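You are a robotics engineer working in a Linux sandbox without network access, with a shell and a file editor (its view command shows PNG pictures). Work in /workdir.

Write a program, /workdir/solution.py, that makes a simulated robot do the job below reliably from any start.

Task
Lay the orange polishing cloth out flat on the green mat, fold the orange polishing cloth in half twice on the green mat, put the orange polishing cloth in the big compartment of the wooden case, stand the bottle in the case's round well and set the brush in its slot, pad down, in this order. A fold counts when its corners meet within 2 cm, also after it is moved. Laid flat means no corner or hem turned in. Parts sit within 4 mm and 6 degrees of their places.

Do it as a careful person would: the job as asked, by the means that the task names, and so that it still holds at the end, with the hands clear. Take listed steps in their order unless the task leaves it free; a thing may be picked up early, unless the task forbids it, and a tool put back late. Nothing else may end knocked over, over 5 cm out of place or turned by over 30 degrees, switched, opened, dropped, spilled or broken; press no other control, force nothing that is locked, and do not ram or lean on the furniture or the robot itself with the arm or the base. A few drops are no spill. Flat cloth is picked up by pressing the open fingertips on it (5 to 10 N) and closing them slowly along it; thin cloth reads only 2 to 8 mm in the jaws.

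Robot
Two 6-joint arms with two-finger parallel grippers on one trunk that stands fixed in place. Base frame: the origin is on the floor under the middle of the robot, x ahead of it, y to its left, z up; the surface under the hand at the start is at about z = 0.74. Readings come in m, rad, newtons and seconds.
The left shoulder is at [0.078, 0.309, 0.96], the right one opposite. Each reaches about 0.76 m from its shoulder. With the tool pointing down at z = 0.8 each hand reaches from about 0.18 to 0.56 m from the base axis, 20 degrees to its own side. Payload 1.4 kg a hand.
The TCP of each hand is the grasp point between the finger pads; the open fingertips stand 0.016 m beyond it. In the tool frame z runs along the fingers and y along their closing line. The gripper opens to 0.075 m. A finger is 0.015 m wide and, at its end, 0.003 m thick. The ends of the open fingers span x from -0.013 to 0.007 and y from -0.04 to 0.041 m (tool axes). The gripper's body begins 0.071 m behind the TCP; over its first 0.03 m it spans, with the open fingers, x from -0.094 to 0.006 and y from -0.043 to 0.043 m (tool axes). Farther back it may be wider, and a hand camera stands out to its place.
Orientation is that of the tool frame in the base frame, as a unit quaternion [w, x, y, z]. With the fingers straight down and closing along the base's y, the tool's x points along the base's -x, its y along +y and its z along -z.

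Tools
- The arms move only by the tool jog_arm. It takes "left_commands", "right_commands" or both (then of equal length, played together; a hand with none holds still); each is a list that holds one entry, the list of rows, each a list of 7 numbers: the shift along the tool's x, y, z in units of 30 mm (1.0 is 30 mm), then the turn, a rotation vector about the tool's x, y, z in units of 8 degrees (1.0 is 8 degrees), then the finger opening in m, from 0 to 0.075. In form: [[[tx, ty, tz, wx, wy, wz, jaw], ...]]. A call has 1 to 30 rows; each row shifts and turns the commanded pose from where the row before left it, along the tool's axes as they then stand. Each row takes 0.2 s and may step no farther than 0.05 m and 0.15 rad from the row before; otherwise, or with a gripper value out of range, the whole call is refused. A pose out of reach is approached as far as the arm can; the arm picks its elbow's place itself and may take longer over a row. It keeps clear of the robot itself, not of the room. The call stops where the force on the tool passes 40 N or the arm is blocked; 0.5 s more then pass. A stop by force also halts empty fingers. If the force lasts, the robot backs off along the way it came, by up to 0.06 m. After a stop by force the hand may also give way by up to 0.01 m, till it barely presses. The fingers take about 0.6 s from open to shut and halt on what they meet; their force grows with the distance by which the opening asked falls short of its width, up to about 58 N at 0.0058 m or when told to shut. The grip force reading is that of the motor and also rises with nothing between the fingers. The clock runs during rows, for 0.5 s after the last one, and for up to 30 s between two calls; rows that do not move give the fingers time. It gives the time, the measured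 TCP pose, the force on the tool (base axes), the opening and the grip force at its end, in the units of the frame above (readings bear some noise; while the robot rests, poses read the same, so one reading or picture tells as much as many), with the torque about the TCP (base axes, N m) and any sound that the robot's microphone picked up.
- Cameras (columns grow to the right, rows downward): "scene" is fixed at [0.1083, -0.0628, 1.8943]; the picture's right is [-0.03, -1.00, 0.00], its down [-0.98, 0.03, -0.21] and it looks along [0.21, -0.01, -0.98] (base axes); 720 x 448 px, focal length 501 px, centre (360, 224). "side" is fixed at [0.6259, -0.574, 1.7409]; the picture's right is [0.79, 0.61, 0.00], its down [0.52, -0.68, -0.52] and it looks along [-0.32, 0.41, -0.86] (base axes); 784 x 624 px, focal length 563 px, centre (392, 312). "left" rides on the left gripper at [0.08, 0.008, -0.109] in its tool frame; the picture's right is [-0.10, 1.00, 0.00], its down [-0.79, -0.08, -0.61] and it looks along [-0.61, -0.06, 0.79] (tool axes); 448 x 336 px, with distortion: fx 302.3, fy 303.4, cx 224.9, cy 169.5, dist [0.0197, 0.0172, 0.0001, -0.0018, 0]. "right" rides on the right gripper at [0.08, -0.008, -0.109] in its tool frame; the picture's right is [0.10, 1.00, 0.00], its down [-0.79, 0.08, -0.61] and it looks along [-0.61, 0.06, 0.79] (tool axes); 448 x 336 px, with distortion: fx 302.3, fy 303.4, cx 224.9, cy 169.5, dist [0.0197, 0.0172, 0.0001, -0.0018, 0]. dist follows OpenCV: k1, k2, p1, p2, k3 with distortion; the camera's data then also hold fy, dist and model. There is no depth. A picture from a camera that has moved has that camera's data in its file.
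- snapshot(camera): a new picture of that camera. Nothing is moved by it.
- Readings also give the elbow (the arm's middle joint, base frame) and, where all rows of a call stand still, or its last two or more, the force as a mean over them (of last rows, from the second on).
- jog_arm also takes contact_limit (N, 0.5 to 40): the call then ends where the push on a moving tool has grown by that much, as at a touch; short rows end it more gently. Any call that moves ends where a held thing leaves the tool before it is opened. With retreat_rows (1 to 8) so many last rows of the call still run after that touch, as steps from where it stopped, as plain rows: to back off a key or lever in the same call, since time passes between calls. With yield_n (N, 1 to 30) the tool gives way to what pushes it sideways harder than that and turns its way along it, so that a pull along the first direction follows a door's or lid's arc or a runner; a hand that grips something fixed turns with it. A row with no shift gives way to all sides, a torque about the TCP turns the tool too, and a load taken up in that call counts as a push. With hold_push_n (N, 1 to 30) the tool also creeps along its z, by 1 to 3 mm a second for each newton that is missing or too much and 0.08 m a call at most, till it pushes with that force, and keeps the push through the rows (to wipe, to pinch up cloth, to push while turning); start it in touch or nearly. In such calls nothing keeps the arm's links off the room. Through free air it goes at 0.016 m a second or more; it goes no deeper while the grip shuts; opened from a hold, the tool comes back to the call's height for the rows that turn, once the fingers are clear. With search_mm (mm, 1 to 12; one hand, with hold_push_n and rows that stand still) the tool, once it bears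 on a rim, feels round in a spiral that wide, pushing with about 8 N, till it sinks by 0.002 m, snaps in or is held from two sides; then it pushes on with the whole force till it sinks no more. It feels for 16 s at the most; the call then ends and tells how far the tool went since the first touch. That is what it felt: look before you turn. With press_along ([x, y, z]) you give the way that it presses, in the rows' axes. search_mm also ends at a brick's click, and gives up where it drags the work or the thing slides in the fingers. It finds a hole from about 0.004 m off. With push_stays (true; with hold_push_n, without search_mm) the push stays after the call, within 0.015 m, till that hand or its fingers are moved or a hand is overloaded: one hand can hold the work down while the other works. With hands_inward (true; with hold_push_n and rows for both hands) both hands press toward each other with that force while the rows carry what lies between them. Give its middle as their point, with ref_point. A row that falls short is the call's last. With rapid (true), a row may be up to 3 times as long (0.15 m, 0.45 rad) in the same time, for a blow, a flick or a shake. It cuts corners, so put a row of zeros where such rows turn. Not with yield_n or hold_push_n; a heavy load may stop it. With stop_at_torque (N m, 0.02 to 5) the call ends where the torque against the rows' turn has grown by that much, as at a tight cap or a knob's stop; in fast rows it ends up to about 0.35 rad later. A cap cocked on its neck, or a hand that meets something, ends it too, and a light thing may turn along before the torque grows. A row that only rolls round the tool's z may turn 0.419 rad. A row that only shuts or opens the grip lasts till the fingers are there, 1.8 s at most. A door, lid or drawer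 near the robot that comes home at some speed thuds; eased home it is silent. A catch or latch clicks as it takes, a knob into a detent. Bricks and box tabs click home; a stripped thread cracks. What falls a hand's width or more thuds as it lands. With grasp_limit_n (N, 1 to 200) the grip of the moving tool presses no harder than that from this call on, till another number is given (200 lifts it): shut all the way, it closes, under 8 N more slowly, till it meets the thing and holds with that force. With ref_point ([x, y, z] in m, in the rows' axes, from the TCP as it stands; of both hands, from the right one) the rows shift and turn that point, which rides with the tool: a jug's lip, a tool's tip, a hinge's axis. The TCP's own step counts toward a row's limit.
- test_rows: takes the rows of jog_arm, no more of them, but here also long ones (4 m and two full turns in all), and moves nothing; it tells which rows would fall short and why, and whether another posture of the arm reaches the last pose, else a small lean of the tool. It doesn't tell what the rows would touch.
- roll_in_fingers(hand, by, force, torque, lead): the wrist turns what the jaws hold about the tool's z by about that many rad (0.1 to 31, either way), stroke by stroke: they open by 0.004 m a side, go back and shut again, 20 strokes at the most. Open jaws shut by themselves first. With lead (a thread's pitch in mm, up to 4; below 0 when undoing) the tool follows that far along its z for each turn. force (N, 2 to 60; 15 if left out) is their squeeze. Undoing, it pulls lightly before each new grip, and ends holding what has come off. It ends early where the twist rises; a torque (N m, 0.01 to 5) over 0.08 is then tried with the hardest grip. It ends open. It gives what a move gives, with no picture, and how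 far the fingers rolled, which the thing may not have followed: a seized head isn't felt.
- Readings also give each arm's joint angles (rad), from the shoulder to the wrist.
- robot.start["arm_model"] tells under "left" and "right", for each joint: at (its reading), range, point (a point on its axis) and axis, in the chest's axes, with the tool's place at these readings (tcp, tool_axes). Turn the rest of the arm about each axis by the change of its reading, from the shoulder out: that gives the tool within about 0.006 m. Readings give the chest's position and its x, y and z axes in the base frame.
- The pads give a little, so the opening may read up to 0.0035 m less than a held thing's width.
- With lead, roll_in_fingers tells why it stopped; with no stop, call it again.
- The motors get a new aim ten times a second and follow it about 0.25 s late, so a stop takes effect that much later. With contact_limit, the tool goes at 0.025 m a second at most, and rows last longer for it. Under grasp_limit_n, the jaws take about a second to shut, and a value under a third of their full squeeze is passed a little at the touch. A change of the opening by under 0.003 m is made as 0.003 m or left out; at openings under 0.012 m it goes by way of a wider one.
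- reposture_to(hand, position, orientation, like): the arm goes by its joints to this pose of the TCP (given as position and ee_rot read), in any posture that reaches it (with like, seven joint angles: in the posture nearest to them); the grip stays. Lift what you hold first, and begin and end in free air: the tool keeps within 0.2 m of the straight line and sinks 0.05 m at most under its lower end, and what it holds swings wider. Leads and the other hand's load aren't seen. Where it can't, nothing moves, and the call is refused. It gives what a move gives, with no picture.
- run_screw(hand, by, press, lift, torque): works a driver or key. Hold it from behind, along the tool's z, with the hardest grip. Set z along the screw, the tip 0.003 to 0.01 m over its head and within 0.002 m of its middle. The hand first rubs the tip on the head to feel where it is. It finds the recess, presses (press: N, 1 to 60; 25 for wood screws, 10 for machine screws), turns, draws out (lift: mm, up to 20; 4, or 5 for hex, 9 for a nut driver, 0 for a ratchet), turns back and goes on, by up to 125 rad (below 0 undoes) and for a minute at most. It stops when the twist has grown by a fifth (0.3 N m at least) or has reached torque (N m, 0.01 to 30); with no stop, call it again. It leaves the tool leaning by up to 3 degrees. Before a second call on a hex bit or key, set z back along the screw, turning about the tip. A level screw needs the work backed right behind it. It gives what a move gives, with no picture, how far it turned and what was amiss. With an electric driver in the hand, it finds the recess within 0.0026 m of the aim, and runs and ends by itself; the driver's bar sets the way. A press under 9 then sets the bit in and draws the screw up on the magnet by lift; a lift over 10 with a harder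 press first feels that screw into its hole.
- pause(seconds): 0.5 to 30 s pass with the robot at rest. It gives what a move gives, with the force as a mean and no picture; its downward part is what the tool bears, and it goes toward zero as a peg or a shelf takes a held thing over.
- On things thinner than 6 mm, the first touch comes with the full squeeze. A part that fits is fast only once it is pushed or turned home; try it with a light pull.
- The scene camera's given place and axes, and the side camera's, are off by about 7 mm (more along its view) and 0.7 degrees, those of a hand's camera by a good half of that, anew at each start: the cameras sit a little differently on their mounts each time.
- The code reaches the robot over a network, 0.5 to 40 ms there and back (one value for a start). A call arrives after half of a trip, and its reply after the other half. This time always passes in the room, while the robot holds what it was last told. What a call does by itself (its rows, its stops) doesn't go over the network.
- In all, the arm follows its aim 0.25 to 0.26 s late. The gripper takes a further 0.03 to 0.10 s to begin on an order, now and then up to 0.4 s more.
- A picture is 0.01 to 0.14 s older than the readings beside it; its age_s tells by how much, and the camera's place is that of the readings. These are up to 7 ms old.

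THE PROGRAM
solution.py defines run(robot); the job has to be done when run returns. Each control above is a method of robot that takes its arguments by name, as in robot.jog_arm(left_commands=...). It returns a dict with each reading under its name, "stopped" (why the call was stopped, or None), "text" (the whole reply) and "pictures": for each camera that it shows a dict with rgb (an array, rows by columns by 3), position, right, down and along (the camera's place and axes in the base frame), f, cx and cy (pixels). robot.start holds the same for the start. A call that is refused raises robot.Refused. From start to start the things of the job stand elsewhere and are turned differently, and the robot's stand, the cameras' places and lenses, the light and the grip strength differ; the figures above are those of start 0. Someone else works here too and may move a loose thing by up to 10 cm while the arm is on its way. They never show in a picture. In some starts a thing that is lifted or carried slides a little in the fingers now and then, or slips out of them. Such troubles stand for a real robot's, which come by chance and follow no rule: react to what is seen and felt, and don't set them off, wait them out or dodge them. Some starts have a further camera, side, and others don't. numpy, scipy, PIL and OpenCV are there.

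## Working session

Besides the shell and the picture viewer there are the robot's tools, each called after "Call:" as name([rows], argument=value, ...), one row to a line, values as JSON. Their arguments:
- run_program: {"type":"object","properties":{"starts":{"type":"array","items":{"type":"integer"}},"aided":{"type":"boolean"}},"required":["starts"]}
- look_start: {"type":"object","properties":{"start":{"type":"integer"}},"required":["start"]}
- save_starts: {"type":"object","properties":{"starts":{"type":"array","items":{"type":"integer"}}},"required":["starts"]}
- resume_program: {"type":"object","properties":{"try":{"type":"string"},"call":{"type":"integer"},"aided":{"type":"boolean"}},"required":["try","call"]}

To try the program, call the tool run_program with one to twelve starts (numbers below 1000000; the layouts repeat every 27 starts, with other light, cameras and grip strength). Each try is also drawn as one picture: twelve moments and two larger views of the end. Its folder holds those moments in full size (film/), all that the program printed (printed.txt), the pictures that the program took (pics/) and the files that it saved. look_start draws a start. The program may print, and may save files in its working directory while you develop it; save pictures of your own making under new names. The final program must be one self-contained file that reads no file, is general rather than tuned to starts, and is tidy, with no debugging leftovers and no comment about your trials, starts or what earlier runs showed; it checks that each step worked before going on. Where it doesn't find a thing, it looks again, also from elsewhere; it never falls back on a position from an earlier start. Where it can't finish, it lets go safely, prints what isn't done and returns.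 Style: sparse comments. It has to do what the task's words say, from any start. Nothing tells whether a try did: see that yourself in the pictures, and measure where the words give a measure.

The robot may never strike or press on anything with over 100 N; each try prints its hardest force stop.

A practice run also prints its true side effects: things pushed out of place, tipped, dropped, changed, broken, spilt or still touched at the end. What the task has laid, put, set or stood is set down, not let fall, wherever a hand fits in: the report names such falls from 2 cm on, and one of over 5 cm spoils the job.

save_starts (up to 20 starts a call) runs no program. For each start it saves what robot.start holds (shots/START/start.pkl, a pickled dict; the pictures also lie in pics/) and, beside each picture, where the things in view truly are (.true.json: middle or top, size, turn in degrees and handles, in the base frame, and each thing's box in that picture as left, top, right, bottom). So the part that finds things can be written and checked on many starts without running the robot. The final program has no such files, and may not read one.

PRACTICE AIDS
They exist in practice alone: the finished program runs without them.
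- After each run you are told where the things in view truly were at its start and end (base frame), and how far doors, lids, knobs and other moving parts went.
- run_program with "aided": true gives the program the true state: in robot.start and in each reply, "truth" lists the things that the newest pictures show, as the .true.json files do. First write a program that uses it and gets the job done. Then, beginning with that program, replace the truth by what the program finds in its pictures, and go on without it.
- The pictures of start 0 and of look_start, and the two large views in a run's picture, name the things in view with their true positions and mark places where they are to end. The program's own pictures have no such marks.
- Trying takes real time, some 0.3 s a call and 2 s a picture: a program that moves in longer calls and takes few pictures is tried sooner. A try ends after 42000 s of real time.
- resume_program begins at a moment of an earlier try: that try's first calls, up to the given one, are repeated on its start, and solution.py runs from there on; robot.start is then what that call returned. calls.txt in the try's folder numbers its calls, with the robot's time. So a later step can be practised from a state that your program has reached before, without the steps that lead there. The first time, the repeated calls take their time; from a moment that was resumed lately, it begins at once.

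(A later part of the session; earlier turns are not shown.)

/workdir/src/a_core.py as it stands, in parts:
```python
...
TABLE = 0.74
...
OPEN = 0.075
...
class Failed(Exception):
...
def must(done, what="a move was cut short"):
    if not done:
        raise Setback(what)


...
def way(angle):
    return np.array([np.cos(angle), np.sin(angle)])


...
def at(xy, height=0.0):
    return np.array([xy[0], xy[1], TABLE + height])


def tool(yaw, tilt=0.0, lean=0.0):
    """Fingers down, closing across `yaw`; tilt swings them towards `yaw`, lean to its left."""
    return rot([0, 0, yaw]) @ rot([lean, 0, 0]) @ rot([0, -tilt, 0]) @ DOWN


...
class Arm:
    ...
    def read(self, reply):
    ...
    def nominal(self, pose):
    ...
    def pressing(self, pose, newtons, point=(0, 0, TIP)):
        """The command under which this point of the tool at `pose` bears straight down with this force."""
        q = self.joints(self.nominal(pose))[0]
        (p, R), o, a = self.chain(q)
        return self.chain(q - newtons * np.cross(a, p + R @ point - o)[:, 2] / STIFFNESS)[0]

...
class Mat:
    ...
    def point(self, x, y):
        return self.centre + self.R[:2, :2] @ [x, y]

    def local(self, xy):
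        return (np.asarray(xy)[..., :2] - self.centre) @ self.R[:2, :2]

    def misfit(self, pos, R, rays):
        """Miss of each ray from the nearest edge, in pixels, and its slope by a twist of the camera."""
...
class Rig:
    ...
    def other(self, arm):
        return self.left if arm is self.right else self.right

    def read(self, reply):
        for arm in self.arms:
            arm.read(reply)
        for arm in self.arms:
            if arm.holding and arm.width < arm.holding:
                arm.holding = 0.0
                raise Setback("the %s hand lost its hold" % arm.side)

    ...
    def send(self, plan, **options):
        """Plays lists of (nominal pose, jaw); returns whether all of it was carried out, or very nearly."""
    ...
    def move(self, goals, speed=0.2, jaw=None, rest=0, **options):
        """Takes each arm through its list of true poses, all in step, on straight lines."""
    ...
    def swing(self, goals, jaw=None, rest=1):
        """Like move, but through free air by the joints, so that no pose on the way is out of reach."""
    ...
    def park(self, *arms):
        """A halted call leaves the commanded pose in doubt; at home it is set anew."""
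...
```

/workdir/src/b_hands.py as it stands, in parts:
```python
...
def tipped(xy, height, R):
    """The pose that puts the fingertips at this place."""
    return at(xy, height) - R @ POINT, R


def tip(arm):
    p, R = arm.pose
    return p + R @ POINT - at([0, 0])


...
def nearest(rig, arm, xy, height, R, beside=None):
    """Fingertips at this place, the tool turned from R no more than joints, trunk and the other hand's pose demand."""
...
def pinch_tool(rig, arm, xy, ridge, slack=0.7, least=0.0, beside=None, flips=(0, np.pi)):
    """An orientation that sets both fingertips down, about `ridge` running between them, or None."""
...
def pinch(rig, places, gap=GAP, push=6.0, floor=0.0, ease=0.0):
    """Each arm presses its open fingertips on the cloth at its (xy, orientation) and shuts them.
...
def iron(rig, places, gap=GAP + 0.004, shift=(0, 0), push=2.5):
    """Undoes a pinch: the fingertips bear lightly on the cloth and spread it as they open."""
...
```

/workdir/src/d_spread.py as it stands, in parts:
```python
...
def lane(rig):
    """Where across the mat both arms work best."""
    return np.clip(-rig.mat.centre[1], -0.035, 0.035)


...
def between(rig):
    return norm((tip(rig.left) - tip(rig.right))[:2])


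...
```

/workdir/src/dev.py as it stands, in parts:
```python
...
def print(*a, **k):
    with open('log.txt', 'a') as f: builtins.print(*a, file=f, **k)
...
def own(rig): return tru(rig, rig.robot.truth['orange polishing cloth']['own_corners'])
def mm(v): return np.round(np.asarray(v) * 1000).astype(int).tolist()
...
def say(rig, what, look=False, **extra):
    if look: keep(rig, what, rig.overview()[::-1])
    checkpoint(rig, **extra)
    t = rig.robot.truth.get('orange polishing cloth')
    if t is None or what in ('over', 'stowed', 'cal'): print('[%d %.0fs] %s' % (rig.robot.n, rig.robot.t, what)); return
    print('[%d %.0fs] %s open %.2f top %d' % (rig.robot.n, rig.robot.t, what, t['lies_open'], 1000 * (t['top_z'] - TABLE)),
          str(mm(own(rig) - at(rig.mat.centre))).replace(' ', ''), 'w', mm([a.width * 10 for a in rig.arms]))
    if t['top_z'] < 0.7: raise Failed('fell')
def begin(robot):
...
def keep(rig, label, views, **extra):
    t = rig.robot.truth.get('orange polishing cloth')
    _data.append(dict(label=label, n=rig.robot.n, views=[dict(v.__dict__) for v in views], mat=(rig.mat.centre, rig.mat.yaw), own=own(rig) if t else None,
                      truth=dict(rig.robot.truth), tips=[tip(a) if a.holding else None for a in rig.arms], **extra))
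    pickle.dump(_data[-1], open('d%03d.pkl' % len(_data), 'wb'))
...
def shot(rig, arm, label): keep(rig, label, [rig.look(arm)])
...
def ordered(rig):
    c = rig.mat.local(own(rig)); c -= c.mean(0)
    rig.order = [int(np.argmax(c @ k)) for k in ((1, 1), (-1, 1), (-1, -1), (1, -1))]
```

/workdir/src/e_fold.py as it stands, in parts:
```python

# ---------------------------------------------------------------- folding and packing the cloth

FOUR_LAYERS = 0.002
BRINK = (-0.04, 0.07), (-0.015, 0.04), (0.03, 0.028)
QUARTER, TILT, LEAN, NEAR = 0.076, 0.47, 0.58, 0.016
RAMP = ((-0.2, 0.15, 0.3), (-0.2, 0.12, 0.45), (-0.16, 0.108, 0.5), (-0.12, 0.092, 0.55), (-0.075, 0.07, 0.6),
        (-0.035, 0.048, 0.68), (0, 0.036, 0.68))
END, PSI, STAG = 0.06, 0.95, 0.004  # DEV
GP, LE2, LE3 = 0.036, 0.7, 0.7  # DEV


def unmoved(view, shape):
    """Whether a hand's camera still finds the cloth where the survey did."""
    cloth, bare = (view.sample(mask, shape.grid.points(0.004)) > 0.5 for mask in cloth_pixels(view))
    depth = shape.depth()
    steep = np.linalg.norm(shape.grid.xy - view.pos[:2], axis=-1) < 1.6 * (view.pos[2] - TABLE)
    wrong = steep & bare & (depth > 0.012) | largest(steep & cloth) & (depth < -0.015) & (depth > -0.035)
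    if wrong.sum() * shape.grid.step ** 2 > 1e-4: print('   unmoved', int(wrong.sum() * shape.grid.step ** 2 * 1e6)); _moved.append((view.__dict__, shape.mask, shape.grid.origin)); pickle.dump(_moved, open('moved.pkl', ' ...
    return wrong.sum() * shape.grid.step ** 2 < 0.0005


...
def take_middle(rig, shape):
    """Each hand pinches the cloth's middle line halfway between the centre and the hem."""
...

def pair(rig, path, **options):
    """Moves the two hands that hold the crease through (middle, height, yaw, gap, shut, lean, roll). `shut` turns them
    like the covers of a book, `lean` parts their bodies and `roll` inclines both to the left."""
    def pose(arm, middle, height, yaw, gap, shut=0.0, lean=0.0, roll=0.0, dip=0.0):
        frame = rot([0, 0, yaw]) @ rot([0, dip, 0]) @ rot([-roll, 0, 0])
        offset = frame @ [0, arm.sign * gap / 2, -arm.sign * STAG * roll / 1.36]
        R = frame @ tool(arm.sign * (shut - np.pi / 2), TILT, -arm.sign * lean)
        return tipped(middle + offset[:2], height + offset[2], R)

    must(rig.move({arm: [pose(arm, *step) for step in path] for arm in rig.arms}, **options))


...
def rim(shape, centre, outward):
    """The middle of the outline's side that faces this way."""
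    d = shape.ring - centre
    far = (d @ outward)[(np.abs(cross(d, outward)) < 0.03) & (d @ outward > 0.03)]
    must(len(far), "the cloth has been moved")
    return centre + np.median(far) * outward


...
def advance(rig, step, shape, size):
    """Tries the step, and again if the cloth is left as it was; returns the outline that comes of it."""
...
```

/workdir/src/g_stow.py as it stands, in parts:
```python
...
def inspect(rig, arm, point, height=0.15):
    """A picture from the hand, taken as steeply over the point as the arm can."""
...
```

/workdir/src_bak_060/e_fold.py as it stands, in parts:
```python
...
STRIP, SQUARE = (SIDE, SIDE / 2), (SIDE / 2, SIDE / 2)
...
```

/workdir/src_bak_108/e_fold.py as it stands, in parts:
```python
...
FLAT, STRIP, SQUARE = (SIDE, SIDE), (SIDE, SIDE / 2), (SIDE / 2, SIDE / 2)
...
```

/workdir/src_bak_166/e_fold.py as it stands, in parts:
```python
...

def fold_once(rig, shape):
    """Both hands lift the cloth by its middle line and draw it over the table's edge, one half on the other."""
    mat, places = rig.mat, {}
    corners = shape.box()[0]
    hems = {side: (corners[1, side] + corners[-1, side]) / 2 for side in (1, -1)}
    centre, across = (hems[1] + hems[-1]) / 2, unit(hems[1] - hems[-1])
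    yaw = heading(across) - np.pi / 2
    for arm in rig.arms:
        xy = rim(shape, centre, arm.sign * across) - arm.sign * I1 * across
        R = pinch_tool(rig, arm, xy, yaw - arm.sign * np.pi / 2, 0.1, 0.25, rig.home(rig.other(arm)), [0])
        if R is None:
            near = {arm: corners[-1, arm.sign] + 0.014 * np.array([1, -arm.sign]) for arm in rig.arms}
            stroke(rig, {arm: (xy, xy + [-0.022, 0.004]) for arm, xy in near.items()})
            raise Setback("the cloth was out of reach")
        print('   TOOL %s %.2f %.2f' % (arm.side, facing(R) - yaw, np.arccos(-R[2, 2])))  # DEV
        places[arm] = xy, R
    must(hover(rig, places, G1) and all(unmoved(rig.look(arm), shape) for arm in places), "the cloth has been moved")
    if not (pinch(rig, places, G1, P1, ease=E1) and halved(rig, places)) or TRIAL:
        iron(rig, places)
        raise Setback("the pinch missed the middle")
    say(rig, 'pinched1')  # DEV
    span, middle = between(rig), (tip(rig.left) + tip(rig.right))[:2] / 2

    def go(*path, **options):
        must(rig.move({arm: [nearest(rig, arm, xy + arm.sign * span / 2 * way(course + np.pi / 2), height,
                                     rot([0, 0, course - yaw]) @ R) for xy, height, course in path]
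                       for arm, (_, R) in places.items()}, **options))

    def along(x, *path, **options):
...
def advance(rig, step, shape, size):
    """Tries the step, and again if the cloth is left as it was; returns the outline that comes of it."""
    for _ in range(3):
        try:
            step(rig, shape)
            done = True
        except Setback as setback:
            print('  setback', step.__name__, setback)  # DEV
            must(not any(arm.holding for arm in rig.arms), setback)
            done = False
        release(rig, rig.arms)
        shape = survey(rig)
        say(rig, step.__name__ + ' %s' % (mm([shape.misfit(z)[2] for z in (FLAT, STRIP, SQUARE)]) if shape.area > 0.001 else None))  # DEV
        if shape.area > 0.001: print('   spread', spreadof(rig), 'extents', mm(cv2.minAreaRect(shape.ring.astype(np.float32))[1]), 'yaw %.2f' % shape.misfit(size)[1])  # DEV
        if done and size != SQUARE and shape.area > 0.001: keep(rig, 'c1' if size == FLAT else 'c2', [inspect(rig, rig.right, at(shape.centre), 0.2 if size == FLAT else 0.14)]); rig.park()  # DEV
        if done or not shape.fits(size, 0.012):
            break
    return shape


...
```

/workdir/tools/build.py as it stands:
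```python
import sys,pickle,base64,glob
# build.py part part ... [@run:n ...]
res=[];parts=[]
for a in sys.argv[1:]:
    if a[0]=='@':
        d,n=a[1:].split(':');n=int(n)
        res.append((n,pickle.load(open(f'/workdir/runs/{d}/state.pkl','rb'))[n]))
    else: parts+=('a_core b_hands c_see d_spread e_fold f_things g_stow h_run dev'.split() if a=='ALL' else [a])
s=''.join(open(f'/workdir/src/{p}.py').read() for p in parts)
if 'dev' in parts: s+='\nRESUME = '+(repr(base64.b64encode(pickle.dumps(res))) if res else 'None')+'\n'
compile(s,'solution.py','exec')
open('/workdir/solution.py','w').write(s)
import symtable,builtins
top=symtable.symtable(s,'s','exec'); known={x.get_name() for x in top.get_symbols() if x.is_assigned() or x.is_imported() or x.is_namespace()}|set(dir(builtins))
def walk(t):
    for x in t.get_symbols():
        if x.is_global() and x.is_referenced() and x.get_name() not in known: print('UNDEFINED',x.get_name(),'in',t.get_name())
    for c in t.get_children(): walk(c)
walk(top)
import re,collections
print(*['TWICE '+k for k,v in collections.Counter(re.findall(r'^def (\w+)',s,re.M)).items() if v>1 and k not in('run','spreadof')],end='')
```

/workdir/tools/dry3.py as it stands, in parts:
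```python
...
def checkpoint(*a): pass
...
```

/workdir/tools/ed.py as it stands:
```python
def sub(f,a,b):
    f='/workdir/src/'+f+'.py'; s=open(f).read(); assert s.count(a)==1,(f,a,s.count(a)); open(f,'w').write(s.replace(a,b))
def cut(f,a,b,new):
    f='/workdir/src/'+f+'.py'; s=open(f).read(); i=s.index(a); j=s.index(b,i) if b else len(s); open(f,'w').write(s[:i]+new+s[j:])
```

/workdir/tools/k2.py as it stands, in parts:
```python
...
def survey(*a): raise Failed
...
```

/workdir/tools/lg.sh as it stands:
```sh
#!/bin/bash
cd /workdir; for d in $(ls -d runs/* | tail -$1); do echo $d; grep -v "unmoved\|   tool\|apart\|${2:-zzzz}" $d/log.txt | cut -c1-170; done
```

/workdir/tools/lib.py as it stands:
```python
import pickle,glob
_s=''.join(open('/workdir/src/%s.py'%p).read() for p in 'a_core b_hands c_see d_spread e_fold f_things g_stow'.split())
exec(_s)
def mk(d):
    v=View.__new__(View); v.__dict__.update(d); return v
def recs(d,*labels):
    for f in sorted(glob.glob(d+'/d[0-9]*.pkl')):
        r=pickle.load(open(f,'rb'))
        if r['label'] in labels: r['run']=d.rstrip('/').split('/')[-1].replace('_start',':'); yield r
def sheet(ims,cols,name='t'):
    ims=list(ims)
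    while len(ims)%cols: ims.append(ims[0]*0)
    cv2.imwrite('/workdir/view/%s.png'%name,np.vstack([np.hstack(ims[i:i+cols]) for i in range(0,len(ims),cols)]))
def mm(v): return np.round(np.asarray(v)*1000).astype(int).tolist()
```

View /workdir/view/t.png

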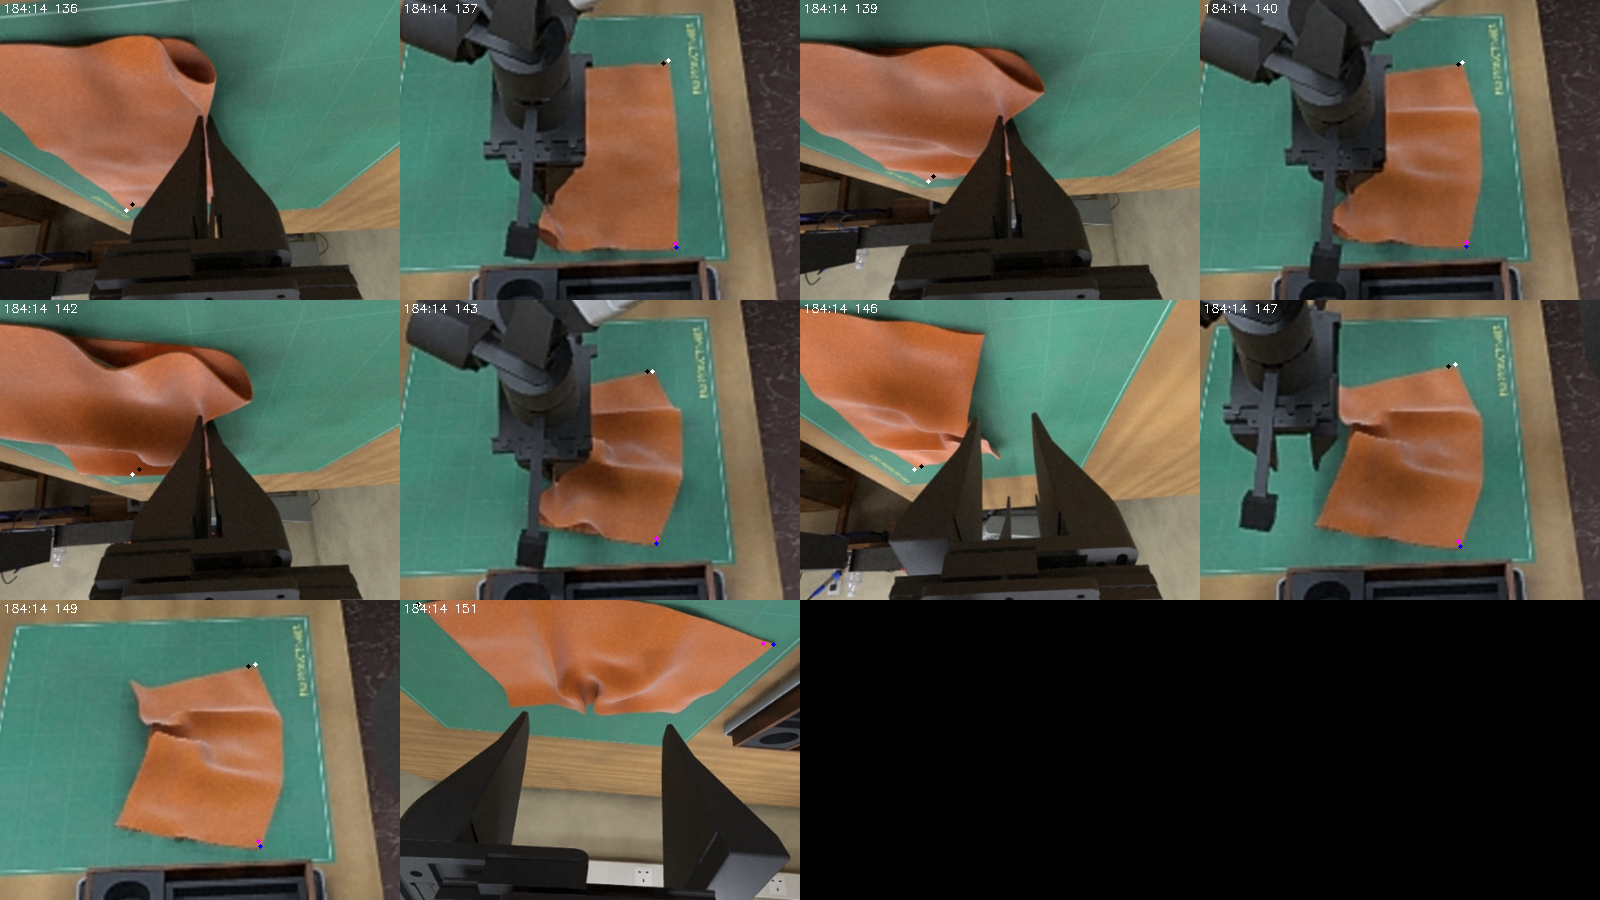

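```bash
cd /workdir && grep -v unmoved runs/159_start9/log.txt | tail -6 | cut -c1-150; grep -v unmoved runs/160_start4/log.txt | tail -6 | cut -c1-150; grep -v unmoved runs/161_*/log.txt | tail -22 | cut -c1-130; tail -n +12 src/exp61.py | cut -c1-200; sed -n 58,106p src/old_fold.py
```

```text
[286 490s] strip open 0.54 top 16 [[-90,174,1],[-134,150,1],[-128,-98,1],[-127,-79,1]] w [249, 252]
   margins [(np.float64(0.65), np.False_), (np.float64(0.91), np.True_)] 0.014463492336680366
  [291] pushed   [[-1,20,0],[-1,19,0],[2,-23,0],[6,-21,0]] top 29 w [751, 748] [[5, 49, -1], [-2, -50, 0]]
  [294] free     [[-4,22,0],[-4,21,0],[2,-23,0],[5,-22,0]] top 32 w [751, 748] [[-176, 485, 223], [-177, -350, 222]]
  [300] shut     [[-5,18,0],[-5,21,0],[0,-43,2],[2,-52,0]] top 36 w [20, 748] [[1, -1, 15], [-177, -350, 222]]
  [302] hang     [[24,95,0],[38,121,8],[11,-131,34],[20,-101,63]] top 163 w [20, 748] [[0, 1, 146], [-177, -350, 222]]
[509 937s] strip open 0.51 top 14 [[-107,-90,1],[-104,163,4],[-100,165,5],[-106,-91,1]] w [260, 234]
   margins [(np.float64(0.53), np.False_), (np.float64(0.77), np.True_)] 0.014463492336680366
  [514] pushed   [[-1,23,1],[-1,24,1],[4,-20,0],[3,-19,-1]] top 24 w [749, 749] [[4, 50, 3], [-2, -48, 2]]
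  [517] free     [[-2,23,0],[-1,24,0],[4,-19,1],[3,-18,1]] top 25 w [749, 749] [[-160, 540, 223], [-160, -298, 222]]
  [523] shut     [[-9,36,0],[-8,33,0],[5,-13,1],[4,-13,1]] top 36 w [16, 749] [[0, -1, 16], [-161, -297, 223]]
  [525] hang     [[-2,122,38],[43,36,0],[4,-109,2],[10,-16,2]] top 147 w [16, 749] [[-2, 3, 146], [-161, -297, 223]]
a misfit 5 [[-62,-126],[-61,-127],[-59,127],[-55,129]]
  [521] crease   [[1,1,-2,-2],[14,14,16,15]] top 18 w 749
  [527] hems     [[15,15,-19,-18],[1,1,3,1]] top 20 w 749
  [532] mid      [[33,33,-29,-28],[-1,-2,5,2]] top 34 w 26
  [534] up       [[41,41,-41,-41],[-3,-3,4,0]] top 58 w 26
c misfit 5 [[-70,-121],[-68,-121],[-58,132],[-58,131]]
  [552] both     [[15,14,-14,-14],[-1,-2,0,1]] top 25 w 749
  [557] mid      [[41,39,-41,-40],[13,13,5,5]] top 42 w 127
  [559] up       [[48,45,-48,-47],[11,11,2,2]] top 61 w 127
d misfit 5 [[-65,-119],[-64,-124],[-61,130],[-60,130]]
  [576] mid      [[26,29,-26,-25],[5,6,10,11]] top 38 w 26
  [578] up       [[35,37,-35,-34],[4,5,11,11]] top 60 w 26
b misfit 6 [[-66,-121],[-67,-120],[-58,131],[-58,132]]
  [596] hems     [[19,19,-15,-16],[-9,-9,-8,-7]] top 22 w 749
  [601] mid      [[40,39,-22,-25],[2,1,2,14]] top 41 w 94
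  [603] up       [[45,45,-23,-26],[2,1,3,13]] top 58 w 94
    rig.swing({right: tipped(hem, 0.04, R), left: nearest(rig, left, centre + 0.13 * across, 0.08, tool(yaw - np.pi / 2, 0.5))}, jaw=GL)
    must(rig.move({right: [tipped(hem, height, R) for height in (0.03, 0.012)]}, speed=0.12))
    def bear(steps): rig.send({right: [(right.pressing(tipped(hem, 0, R), push), jaw) for push, jaw in steps]})
    bear([(push, GL) for push in (0, 3, 6, 9)] + [(9, jaw) for jaw in np.linspace(GL, 0.05, 7)[1:]]); look('50')
    bear([(9, jaw) for jaw in np.linspace(0.05, 0.034, 5)[1:]]); look('34')
    bear([(9, jaw) for jaw in np.linspace(0.034, 0.018, 5)[1:]]); look('18')
    bear([(LIGHT, jaw) for jaw in (0.018, 0.018, 0.012, 0.006, 0)]); look('0')
    rig.move({right: tipped(hem, 0.06, R)}, speed=0.1); look('up')
def tunnel(rig, shape, xy, ridge):
    """Draws both layers of a hem up into an arch under which a finger fits."""
    arm = rig.left
    R = pinch_tool(rig, arm, xy, ridge, 0.3)
    if R is None or not hover(rig, {arm: (xy, R)}, OPEN) or not unmoved(rig, arm, shape):
        return False
    rig.move({arm: [tipped(xy, h, R) for h in (0.03, 0.008)]}, speed=0.12)
    rig.send({arm: [(arm.pressing(tipped(xy, 0, R), f), OPEN) for f in np.linspace(0, 18, 4)]})
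    rig.grip([arm], 0.032, 7)
    return rig.move({arm: [tipped(xy, h, R) for h in (0.008, 0.05)]}, speed=0.12)


def scoop(rig, xy, ahead, depth, gap):
    """Slides the left hand's lower finger under an edge and shuts the hand on it."""
    arm, toe = rig.left, np.array([0, gap / 2 + 0.003, TIP])

    def pose(R, advance, height):
        return at(xy + advance * way(ahead), height) - R @ toe, R

    tools = [tool(ahead + np.pi / 2 + turn, tilt, -0.85) for turn in (0, 0.15, 0.3) for tilt in (0, 0.15, 0.3)]
    R = next((R for R in tools if min(arm.margin(pose(R, s, 0)) for s in (-0.012, depth)) > 0.1), None)
    if R is None:
        print('   no scoop tool')  # DEV
        return False
    rig.swing({arm: pose(R, -0.012, 0.06)}, jaw=gap)
    rig.move({arm: [pose(R, -0.012, 0.012), pose(R, -0.01, 0.001)]}, speed=0.1, rest=1)
    keep(rig, 'scoop', [rig.look(arm)])  # DEV
    print('   toe', mm(arm.pose[0] + R @ toe - at(xy)), arm.force)  # DEV
    rig.move({arm: pose(R, depth, 0.001)}, speed=0.04, rest=1)
    keep(rig, 'scoop', [rig.look(arm)])  # DEV
    print('   toe', mm(arm.pose[0] + R @ toe - at(xy)), arm.force)  # DEV
    rig.grip([arm], 0, 3)
    keep(rig, 'scoop', [rig.look(arm)])  # DEV
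    arm.holding = 0.0007 if arm.width > 0.0007 else 0.0
    return arm.width > 0.0015


def convey(rig, path, yaw, speed=0.12):
    """Takes the left fingertips through (xy, height, lean), the hand leaning to the left at least that much."""
    arm, poses = rig.left, []
    for xy, height, lean in path:
        out = arm.bearing(xy)
        options = [tipped(xy, height, rot(tilt * np.array([np.sin(out), -np.cos(out), 0])) @ tool(yaw, 0, -lean))
                   for tilt in np.arange(0, 1.0, 0.04)]
        poses.append(next((p for p in options if arm.margin(p) > 0.13), options[-1]))
    print('   convey', np.round([np.arccos(-R[2, 2]) for _, R in poses], 2))  # DEV
    return rig.move({arm: poses}, speed=speed)
```

```bash
cd /workdir && grep -n "G2, E2\|G2 *=\|G2," src_bak_*/e_fold.py | grep DEV | cut -c1-190; for r in 13 14 15 16; do grep -H "shut2\|pinched2" runs/${r}*/log.txt | sed 's/runs\///; s/\/log.txt//' | cut -c1-150; done | tail -60
```

```text
src_bak_161/e_fold.py:6:G2, IC = 0.046, 0.005  # DEV
src_bak_166/e_fold.py:7:G1, E1, I1, P1, G2, E2, P2, D2 = 0.046, 0.019, 0.02, 6.0, 0.046, 0.019, 9.0, 0.0  # DEV
137_start0:  [150] pinched2 [[11,5],[37,-5],[-32,1],[-31,2]] w 23 [-2, 4, 10]
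139_start8:  [180] pinched2 [[34,1],[30,2],[-32,2],[-18,-4]] w 22 [-2, 2, 11]
140_start5:  [279] pinched2 [[42,-7],[40,-8],[-74,-49],[-83,-40]] w 27 [-3, -1, 8]
162_start9:  [304] shut2 tilt 0.00 [[29,24,-25,-17],[-1,-2,6,-2]] w 23
165_start27:  [152] shut2 tilt 0.00 [[8,18,-26,-28],[1,1,1,-1]] w 102
165_start27:  [267] shut2 tilt 0.00 [[15,29,-24,-30],[2,-2,0,3]] w 22
165_start27:  [421] shut2 tilt 0.00 [[28,31,-11,-29],[0,-2,2,4]] w 28
165_start28:  [207] shut2 tilt 0.00 [[17,31,-18,-34],[-1,-1,-1,-3]] w 23
165_start28:  [429] shut2 tilt 0.00 [[18,26,-28,-18],[3,5,4,2]] w 22
165_start31:  [311] shut2 tilt 0.00 [[8,27,-29,-28],[14,13,-4,-2]] w 22
165_start31:  [619] shut2 tilt 0.00 [[30,29,-31,-14],[0,1,9,1]] w 22
165_start34:  [152] shut2 tilt 0.00 [[32,33,-28,-22],[-2,-4,4,1]] w 26
165_start34:  [300] shut2 tilt 0.00 [[32,31,-19,-32],[1,2,3,5]] w 26
165_start34:  [436] shut2 tilt 0.00 [[38,14,-21,-25],[-10,2,-3,1]] w 22
165_start48:  [152] shut2 tilt 0.25 [[21,27,-19,-45],[-1,3,-2,-11]] w 22
```

```bash
cd /workdir && mkdir -p src_bak_184 && cp src/[a-h]_*.py src/dev.py src_bak_184/ && python3 - <<'EOF'
exec(open('tools/ed.py').read())
old=open('src_bak_166/e_fold.py').read()
new=open('src/e_fold.py').read()
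def part(s,a,b): return s[s.index(a):s.index(b)]
head='''

# ---------------------------------------------------------------- folding and packing the cloth

FOUR_LAYERS = 0.002
BRINK = (-0.04, 0.07), (-0.015, 0.04), (0.03, 0.028)
QUARTER, TILT = 0.076, 0.47
G2, E2, P2, D2 = 0.074, 0.025, 9.0, 0.0  # DEV
TURN, SY = 0.8, -0.05  # DEV
BEND2, RUN2, TRAIL2, HB2 = 0.08, 0.02, 0.1, 0.035  # DEV
GP, LE2, LE3 = 0.036, 0.7, 0.7  # DEV


'''
once='''def fold_once(rig, shape):
    """Both hands lift the cloth by its middle line and draw it over the table's edge, one half on the other."""
    mat = rig.mat
    ordered(rig)  # DEV
    take_middle(rig, shape)
    gap, (x, y) = between(rig), mat.local((tip(rig.left) + tip(rig.right)) / 2)

    def go(path, y=lane(rig), **options):
        must(rig.move({arm: [tipped(mat.point(x, y + arm.sign * gap / 2), height, tool(mat.yaw - arm.sign * np.pi / 2, TILT))
                             for x, height in path] for arm in rig.arms}, **options))

    crease = np.clip(mat.local([0.48, 0])[0], -0.005, 0.1) - 0.015
    go([(x - 0.01, 0.06), (x - 0.06, 0.14)], y, speed=0.1)
    go([(rig.edge - 0.045, 0.14)], rest=2)
    go([*[(rig.edge + s, height) for s, height in BRINK], (crease - 0.015, 0.02), (crease, 0.008)], speed=0.12, rest=1)
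    rig.left.holding = rig.right.holding = 0.0
    go([(crease + 0.012, 0.008)], speed=0.06, jaw=0.02, rest=2)
    go([(crease + 0.045, 0.01), (crease + 0.055, 0.05)], speed=0.06, jaw=OPEN)


'''
s=head+part(new,'def unmoved','def pair')+once+old[old.index('def rim'):]
s=s.replace("        if done and size != SQUARE and shape.area > 0.001: keep(rig, 'c1' if size == FLAT else 'c2', [inspect(rig, rig.right, at(shape.centre), 0.2 if size == FLAT else 0.14)]); rig.park()  # DEV\n","")
open('src/e_fold.py','w').write(s)
EOF
cat > src/exp82.py <<'EOF'
def main(robot):
    global LIMIT
    LIMIT = 1900
    rig = begin(robot)
    shape = survey(rig); say(rig, 'flat')
    shape = advance(rig, fold_once, shape, FLAT)
    a = rig.right
    centre, yaw, _ = shape.misfit(STRIP)
    xy = centre - 0.015 * way(yaw); along = way(yaw + np.pi / 2)
    for tilt, F, rows in product((0.0, 0.4), (1.5, 3, 6, 12), (10, 2)):
        R = tool(yaw, tilt); out = []
        rig.swing({a: tipped(xy, 0.03, R)}, jaw=0.074)
        for s0, s1 in ((0, 0.025), (0.025, 0)):
            c0 = own(rig)[rig.order]
            P = lambda s, f, h=0: (a.pressing(tipped(xy - s * along, h, R), f), 0.074)
            rig.send({a: [P(s0, 0, 0.012), P(s0, 0, 0.004), P(s0, F / 2), P(s0, F), P(s0, F), P(s0, F)] + [P(s, F) for s in np.linspace(s0, s1, rows + 1)[1:]] + [P(s1, F), P(s1, 0, 0.004), P(s1, 0, 0.03)]})
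            shot(rig, a, 'f')
            out.append(str(mm((own(rig)[rig.order] - c0)[:, :2] @ along)).replace(' ', ''))
        print('tilt %.1f F %4.1f rows %2d' % (tilt, F, rows), *out)
    rig.park(); survey(rig); say(rig, 'end')
EOF
python3 tools/build.py ALL exp82 @166_start14:117
```

```text
(no output)
```

Call:
resume_program(try="166_start14", call=117, aided=true)

```text
start 14: the program ran to its end; ended at 350 s after 110 calls; force stops 2, the hardest at 40 N; side effects: none; picture: runs/185_start14/film.png
truly, at the start (base frame, m): orange polishing cloth middle [0.465, -0.309, 0.757], its own corners [[0.476, -0.193, 0.741], [0.47, -0.289, 0.741], [0.515, -0.383, 0.744], [0.474, -0.254, 0.773]], 24% lying open; green mat top [0.525, -0.055, 0.74], turned -90.0 degrees; big compartment of the wooden case top [0.485, 0.298, 0.75], turned -90.0 degrees; cleaner bottle middle [0.523, 0.543, 0.789], turned -73.0 degrees; record brush middle [0.449, 0.432, 0.76], turned -81.0 degrees; cleaning job tray middle [0.485, 0.31, 0.747], turned -90.0 degrees; wooden case middle [0.485, 0.268, 0.758], turned -90.0 degrees
truly, at the end (base frame, m): orange polishing cloth middle [0.465, 0.006, 0.742], its own corners [[0.412, 0.133, 0.742], [0.396, -0.114, 0.75], [0.401, -0.12, 0.741], [0.412, 0.129, 0.741]], 51% lying open; green mat top [0.525, -0.055, 0.74], turned -90.0 degrees; big compartment of the wooden case top [0.485, 0.298, 0.75], turned -90.0 degrees; cleaner bottle middle [0.523, 0.543, 0.789], turned -73.0 degrees; record brush middle [0.449, 0.432, 0.76], turned -81.0 degrees; cleaning job tray middle [0.485, 0.31, 0.747], turned -90.0 degrees; wooden case middle [0.485, 0.268, 0.758], turned -90.0 degrees; channel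 one fader middle [0.484, -0.698, 0.789], slid to 0.0 (shut 0.0, open 0.07); channel two fader middle [0.481, -0.728, 0.789], slid to 0.008 (shut 0.0, open 0.07); channel three fader middle [0.466, -0.755, 0.789], slid to 0.004 (shut 0.0, open 0.07); channel four fader middle [0.451, -0.781, 0.789], slid to 0.0 (shut 0.0, open 0.07)
truly, parts that move: channel one fader slides from 0 (shut) to 70 (open) mm: 0 at the start, 0 to 0 on the way, 0 at the end; channel two fader slides from 0 (shut) to 70 (open) mm: 8 at the start, 8 to 8 on the way, 8 at the end; channel three fader slides from 0 (shut) to 70 (open) mm: 4 at the start, 4 to 4 on the way, 4 at the end; channel four fader slides from 0 (shut) to 70 (open) mm: 0 at the start, 0 to 0 on the way, 0 at the end
```

```bash
cd /workdir && tools/lg.sh 1
```

```text
runs/185_start14
[122 177s] flat open 1.00 top 9 [[-127,168,1],[-136,-84,7],[118,-93,1],[123,159,2]] w [0, 0]
  [132] tent l [107, 106] true [104, -105] [-43, -47] w 19
  [133] tent r [106, 106] true [103, -105] [-50, -50] w 19
[133 201s] pinched open 0.82 top 43 [[-109,167,1],[-115,-84,8],[93,-92,1],[100,157,2]] w [19, 19]
[143 218s] fold_once [67, 6, 69] open 0.51 top 16 [[-130,163,2],[-134,-88,8],[-129,-93,1],[-128,159,1]] w [252, 252]
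   spread 256/256 extents [260, 127] yaw 0.01
tilt 0.0 F  1.5 rows 10 [-20,-20,-21,-21] [16,16,17,16]
tilt 0.0 F  1.5 rows  2 [-18,-17,-18,-17] [19,18,19,18]
tilt 0.0 F  3.0 rows 10 [-17,-17,-18,-18] [18,18,19,19]
tilt 0.0 F  3.0 rows  2 [-16,-16,-17,-16] [17,17,18,18]
tilt 0.0 F  6.0 rows 10 [-15,-15,-15,-15] [14,14,14,14]
tilt 0.0 F  6.0 rows  2 [-15,-15,-16,-16] [16,16,16,16]
   ! stopped 175 row 4 (right hand): the force on the tool passed its limit at 40 N (the reading ['run', 'main', 'send'] [-0.1, -0.5, -0.6] [1.8, 1.5, 1.1] [0.2744, 0.420
tilt 0.0 F 12.0 rows 10 [0,0,0,0] [9,9,11,10]
   ! stopped 180 row 4 (right hand): the force on the tool passed its limit at 40 N (the reading ['run', 'main', 'send'] [0.2, 0.2, 0.8] [1.0, 0.4, 0.5] [0.2744, 0.4206, 
tilt 0.0 F 12.0 rows  2 [1,1,0,0] [9,9,10,11]
tilt 0.4 F  1.5 rows 10 [-16,-16,-18,-19] [17,17,19,19]
tilt 0.4 F  1.5 rows  2 [-14,-14,-17,-16] [18,18,21,20]
tilt 0.4 F  3.0 rows 10 [-15,-15,-17,-17] [17,17,19,19]
tilt 0.4 F  3.0 rows  2 [-14,-14,-16,-16] [14,14,18,18]
tilt 0.4 F  6.0 rows 10 [-13,-13,-17,-17] [14,14,17,18]
tilt 0.4 F  6.0 rows  2 [-10,-10,-14,-14] [13,13,18,17]
tilt 0.4 F 12.0 rows 10 [-9,-9,-14,-13] [10,10,14,13]
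tilt 0.4 F 12.0 rows  2 [-11,-11,-14,-14] [7,7,12,12]
[227 350s] end open 0.51 top 16 [[-112,189,2],[-129,-58,10],[-124,-64,1],[-112,185,1]] w [252, 736]
```

```bash
cd /workdir && cat > src/x_trial.py <<'EOF'

def smooth(rig, centre, yaw):
    along = way(yaw + np.pi / 2)
    def pose(arm, s, h): return nearest(rig, arm, centre - 0.01 * way(yaw) + arm.sign * s * along, h, tool(yaw - arm.sign * np.pi / 2, np.interp(s, (0.05, 0.11), (0.6, 0.3))))
    s0, s1, push = 0.075, 0.1, 2.5
    must(rig.swing({b: pose(b, s0 + 0.02, 0.05) for b in rig.arms}, jaw=OPEN))
    must(rig.send({b: [(b.nominal(pose(b, s0, h)), OPEN) for h in (0.03, 0.01)] + [(b.pressing(pose(b, s0, 0), f), OPEN) for f in np.linspace(0, push, 3)] + [(b.pressing(pose(b, s, 0), push), OPEN) for s in np.linspace(s0, s1, 5)]
         + [(b.nominal(pose(b, s1 + d, h)), OPEN) for d, h in ((0, 0.012), (0.01, 0.04), (0.04, 0.07))] for b in rig.arms}))
    rig.park()

def trial(rig, name, steps, last=False, a=None):
    shape = survey(rig); a = a or rig.right
    centre, yaw, mis = shape.misfit(STRIP)
    hem = rim(shape, centre, -way(yaw)); along = way(yaw + np.pi / 2)
    c0 = own(rig)[rig.order]
    line = '%-5s [%d] off %s' % (name, rig.robot.n, str(mm([(c0[1] - c0[0])[:2], (c0[2] - c0[3])[:2]])).replace(' ', ''))
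    if mis > 0.025: raise Failed('messy')
    for d, g0, g1, push, tilt, shut in steps:
        xy = hem + d * way(yaw); R = pinch_tool(rig, a, xy, yaw, 0.1, tilt, flips=[0]); places = {a: (xy, R)}
        rig.swing({a: tipped(xy, 0.045, R)}, jaw=g0)
        if not shut:
            P = lambda f, h=0: a.pressing(tipped(xy, h, R), f)
            rig.send({a: [(P(0, 0.025), g0), (P(0, 0.008), g0)] + [(P(f), g0) for f in np.linspace(0, push, 4)] + [(P(push), g) for g in np.linspace(g0, g1, int((g0 - g1) / 0.005) + 1)[1:]] + [(P(push), g1), (P(0, 0.002), g1), (P(0, 0.008), g1), (P(0, 0.04), g1)]})
        else:
            pinch(rig, places, g0, push, ease=g1)
        shot(rig, a, 'f'); checkpoint(rig)
        line += ' | %s top %d' % (str(mm((own(rig)[rig.order] - c0)[:, :2] @ along)).replace(' ', ''), mm(rig.robot.truth['orange polishing cloth']['top_z'] - TABLE))
    print(line, 'w', mm(a.width * 10))
    if last and 0.0024 < a.width < 0.005: return yaw, R
    iron(rig, places, OPEN, push=4)
    smooth(rig, centre, yaw)
EOF
cat > src/exp83.py <<'EOF'
def main(robot):
    global LIMIT
    LIMIT = 1900
    rig = begin(robot)
    shape = survey(rig); say(rig, 'flat')
    shape = advance(rig, fold_once, shape, FLAT)
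    V = dict(hm=[(0.012, 0.074, 0.058, 6, 0, 0), (0.055, 0.074, 0.025, 6, 0, 1)],
             h=[(0.02, 0.074, 0.025, 6, 0, 1)],
             hcm=[(0.012, 0.074, 0.058, 6, 0, 0), (0.105, 0.074, 0.058, 6, 0, 0), (0.055, 0.06, 0.025, 6, 0, 1)],
             t=[(0.06, 0.074, 0.025, 6, 0.45, 1)])
    for n in list(V) * 2:
        trial(rig, n, V[n])
EOF
python3 tools/build.py ALL x_trial exp83 @166_start14:117
```

```text
(no output)
```

Call:
resume_program(try="166_start14", call=117, aided=true)

```text
start 14: the program ran to its end; ended at 530 s after 164 calls; force stops 0; side effects: none; picture: runs/186_start14/film.png
truly, at the start (base frame, m): orange polishing cloth middle [0.465, -0.309, 0.757], its own corners [[0.476, -0.193, 0.741], [0.47, -0.289, 0.741], [0.515, -0.383, 0.744], [0.474, -0.254, 0.773]], 24% lying open; green mat top [0.525, -0.055, 0.74], turned -90.0 degrees; big compartment of the wooden case top [0.485, 0.298, 0.75], turned -90.0 degrees; cleaner bottle middle [0.523, 0.543, 0.789], turned -73.0 degrees; record brush middle [0.449, 0.432, 0.76], turned -81.0 degrees; cleaning job tray middle [0.485, 0.31, 0.747], turned -90.0 degrees; wooden case middle [0.485, 0.268, 0.758], turned -90.0 degrees
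truly, at the end (base frame, m): orange polishing cloth middle [0.423, 0.0, 0.741], its own corners [[0.382, 0.135, 0.742], [0.348, -0.119, 0.747], [0.346, -0.12, 0.741], [0.382, 0.133, 0.741]], 52% lying open; green mat top [0.525, -0.055, 0.74], turned -90.0 degrees; big compartment of the wooden case top [0.485, 0.298, 0.75], turned -90.0 degrees; cleaner bottle middle [0.523, 0.543, 0.789], turned -73.0 degrees; record brush middle [0.449, 0.432, 0.76], turned -81.0 degrees; cleaning job tray middle [0.485, 0.31, 0.747], turned -90.0 degrees; wooden case middle [0.485, 0.268, 0.758], turned -90.0 degrees; channel one fader middle [0.484, -0.698, 0.789], slid to 0.0 (shut 0.0, open 0.07); channel two fader middle [0.481, -0.728, 0.789], slid to 0.008 (shut 0.0, open 0.07); channel three fader middle [0.466, -0.755, 0.789], slid to 0.004 (shut 0.0, open 0.07); channel four fader middle [0.451, -0.781, 0.789], slid to 0.0 (shut 0.0, open 0.07)
truly, parts that move: channel one fader slides from 0 (shut) to 70 (open) mm: 0 at the start, 0 to 0 on the way, 0 at the end; channel two fader slides from 0 (shut) to 70 (open) mm: 8 at the start, 8 to 8 on the way, 8 at the end; channel three fader slides from 0 (shut) to 70 (open) mm: 4 at the start, 4 to 4 on the way, 4 at the end; channel four fader slides from 0 (shut) to 70 (open) mm: 0 at the start, 0 to 0 on the way, 0 at the end
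```

```bash
cd /workdir && tools/lg.sh 1; G=1 python3 tools/fp.py f 4 400 186_start14
```

```text
runs/186_start14
[122 177s] flat open 1.00 top 9 [[-127,168,1],[-136,-84,7],[118,-93,1],[123,159,2]] w [0, 0]
  [132] tent l [108, 105] true [105, -102] [-45, -50] w 19
  [133] tent r [107, 105] true [105, -105] [-48, -51] w 19
[133 201s] pinched open 0.82 top 43 [[-106,169,1],[-117,-82,8],[93,-93,1],[101,157,2]] w [19, 19]
[143 218s] fold_once [66, 6, 68] open 0.51 top 17 [[-129,164,2],[-134,-88,8],[-127,-93,1],[-127,159,1]] w [252, 252]
   spread 257/257 extents [260, 127] yaw -0.00
hm    [145] off [[-2,5],[-7,5]] | [-11,-11,7,6] top 19 | [-34,-36,28,20] top 38 w 104
h     [163] off [[1,9],[-9,11]] | [-33,-40,38,40] top 39 w 26
hcm   [178] off [[-1,3],[1,5]] | [-11,-11,10,9] top 19 | [-9,-9,8,8] top 17 | [-33,-34,26,27] top 41 w 30
t     [199] off [[-1,2],[2,3]] | [-35,-35,23,25] top 40 w 30
hm    [214] off [[-1,3],[2,1]] | [-9,-9,11,11] top 19 | [-29,-29,28,21] top 38 w 92
h     [232] off [[0,4],[1,4]] | [-40,-41,30,21] top 39 w 26
hcm   [247] off [[-1,3],[3,1]] | [-11,-11,11,10] top 22 | [-10,-11,9,8] top 21 | [-33,-34,26,26] top 41 w 30
t     [268] off [[-1,3],[1,1]] | [-33,-34,28,28] top 39 w 26
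```

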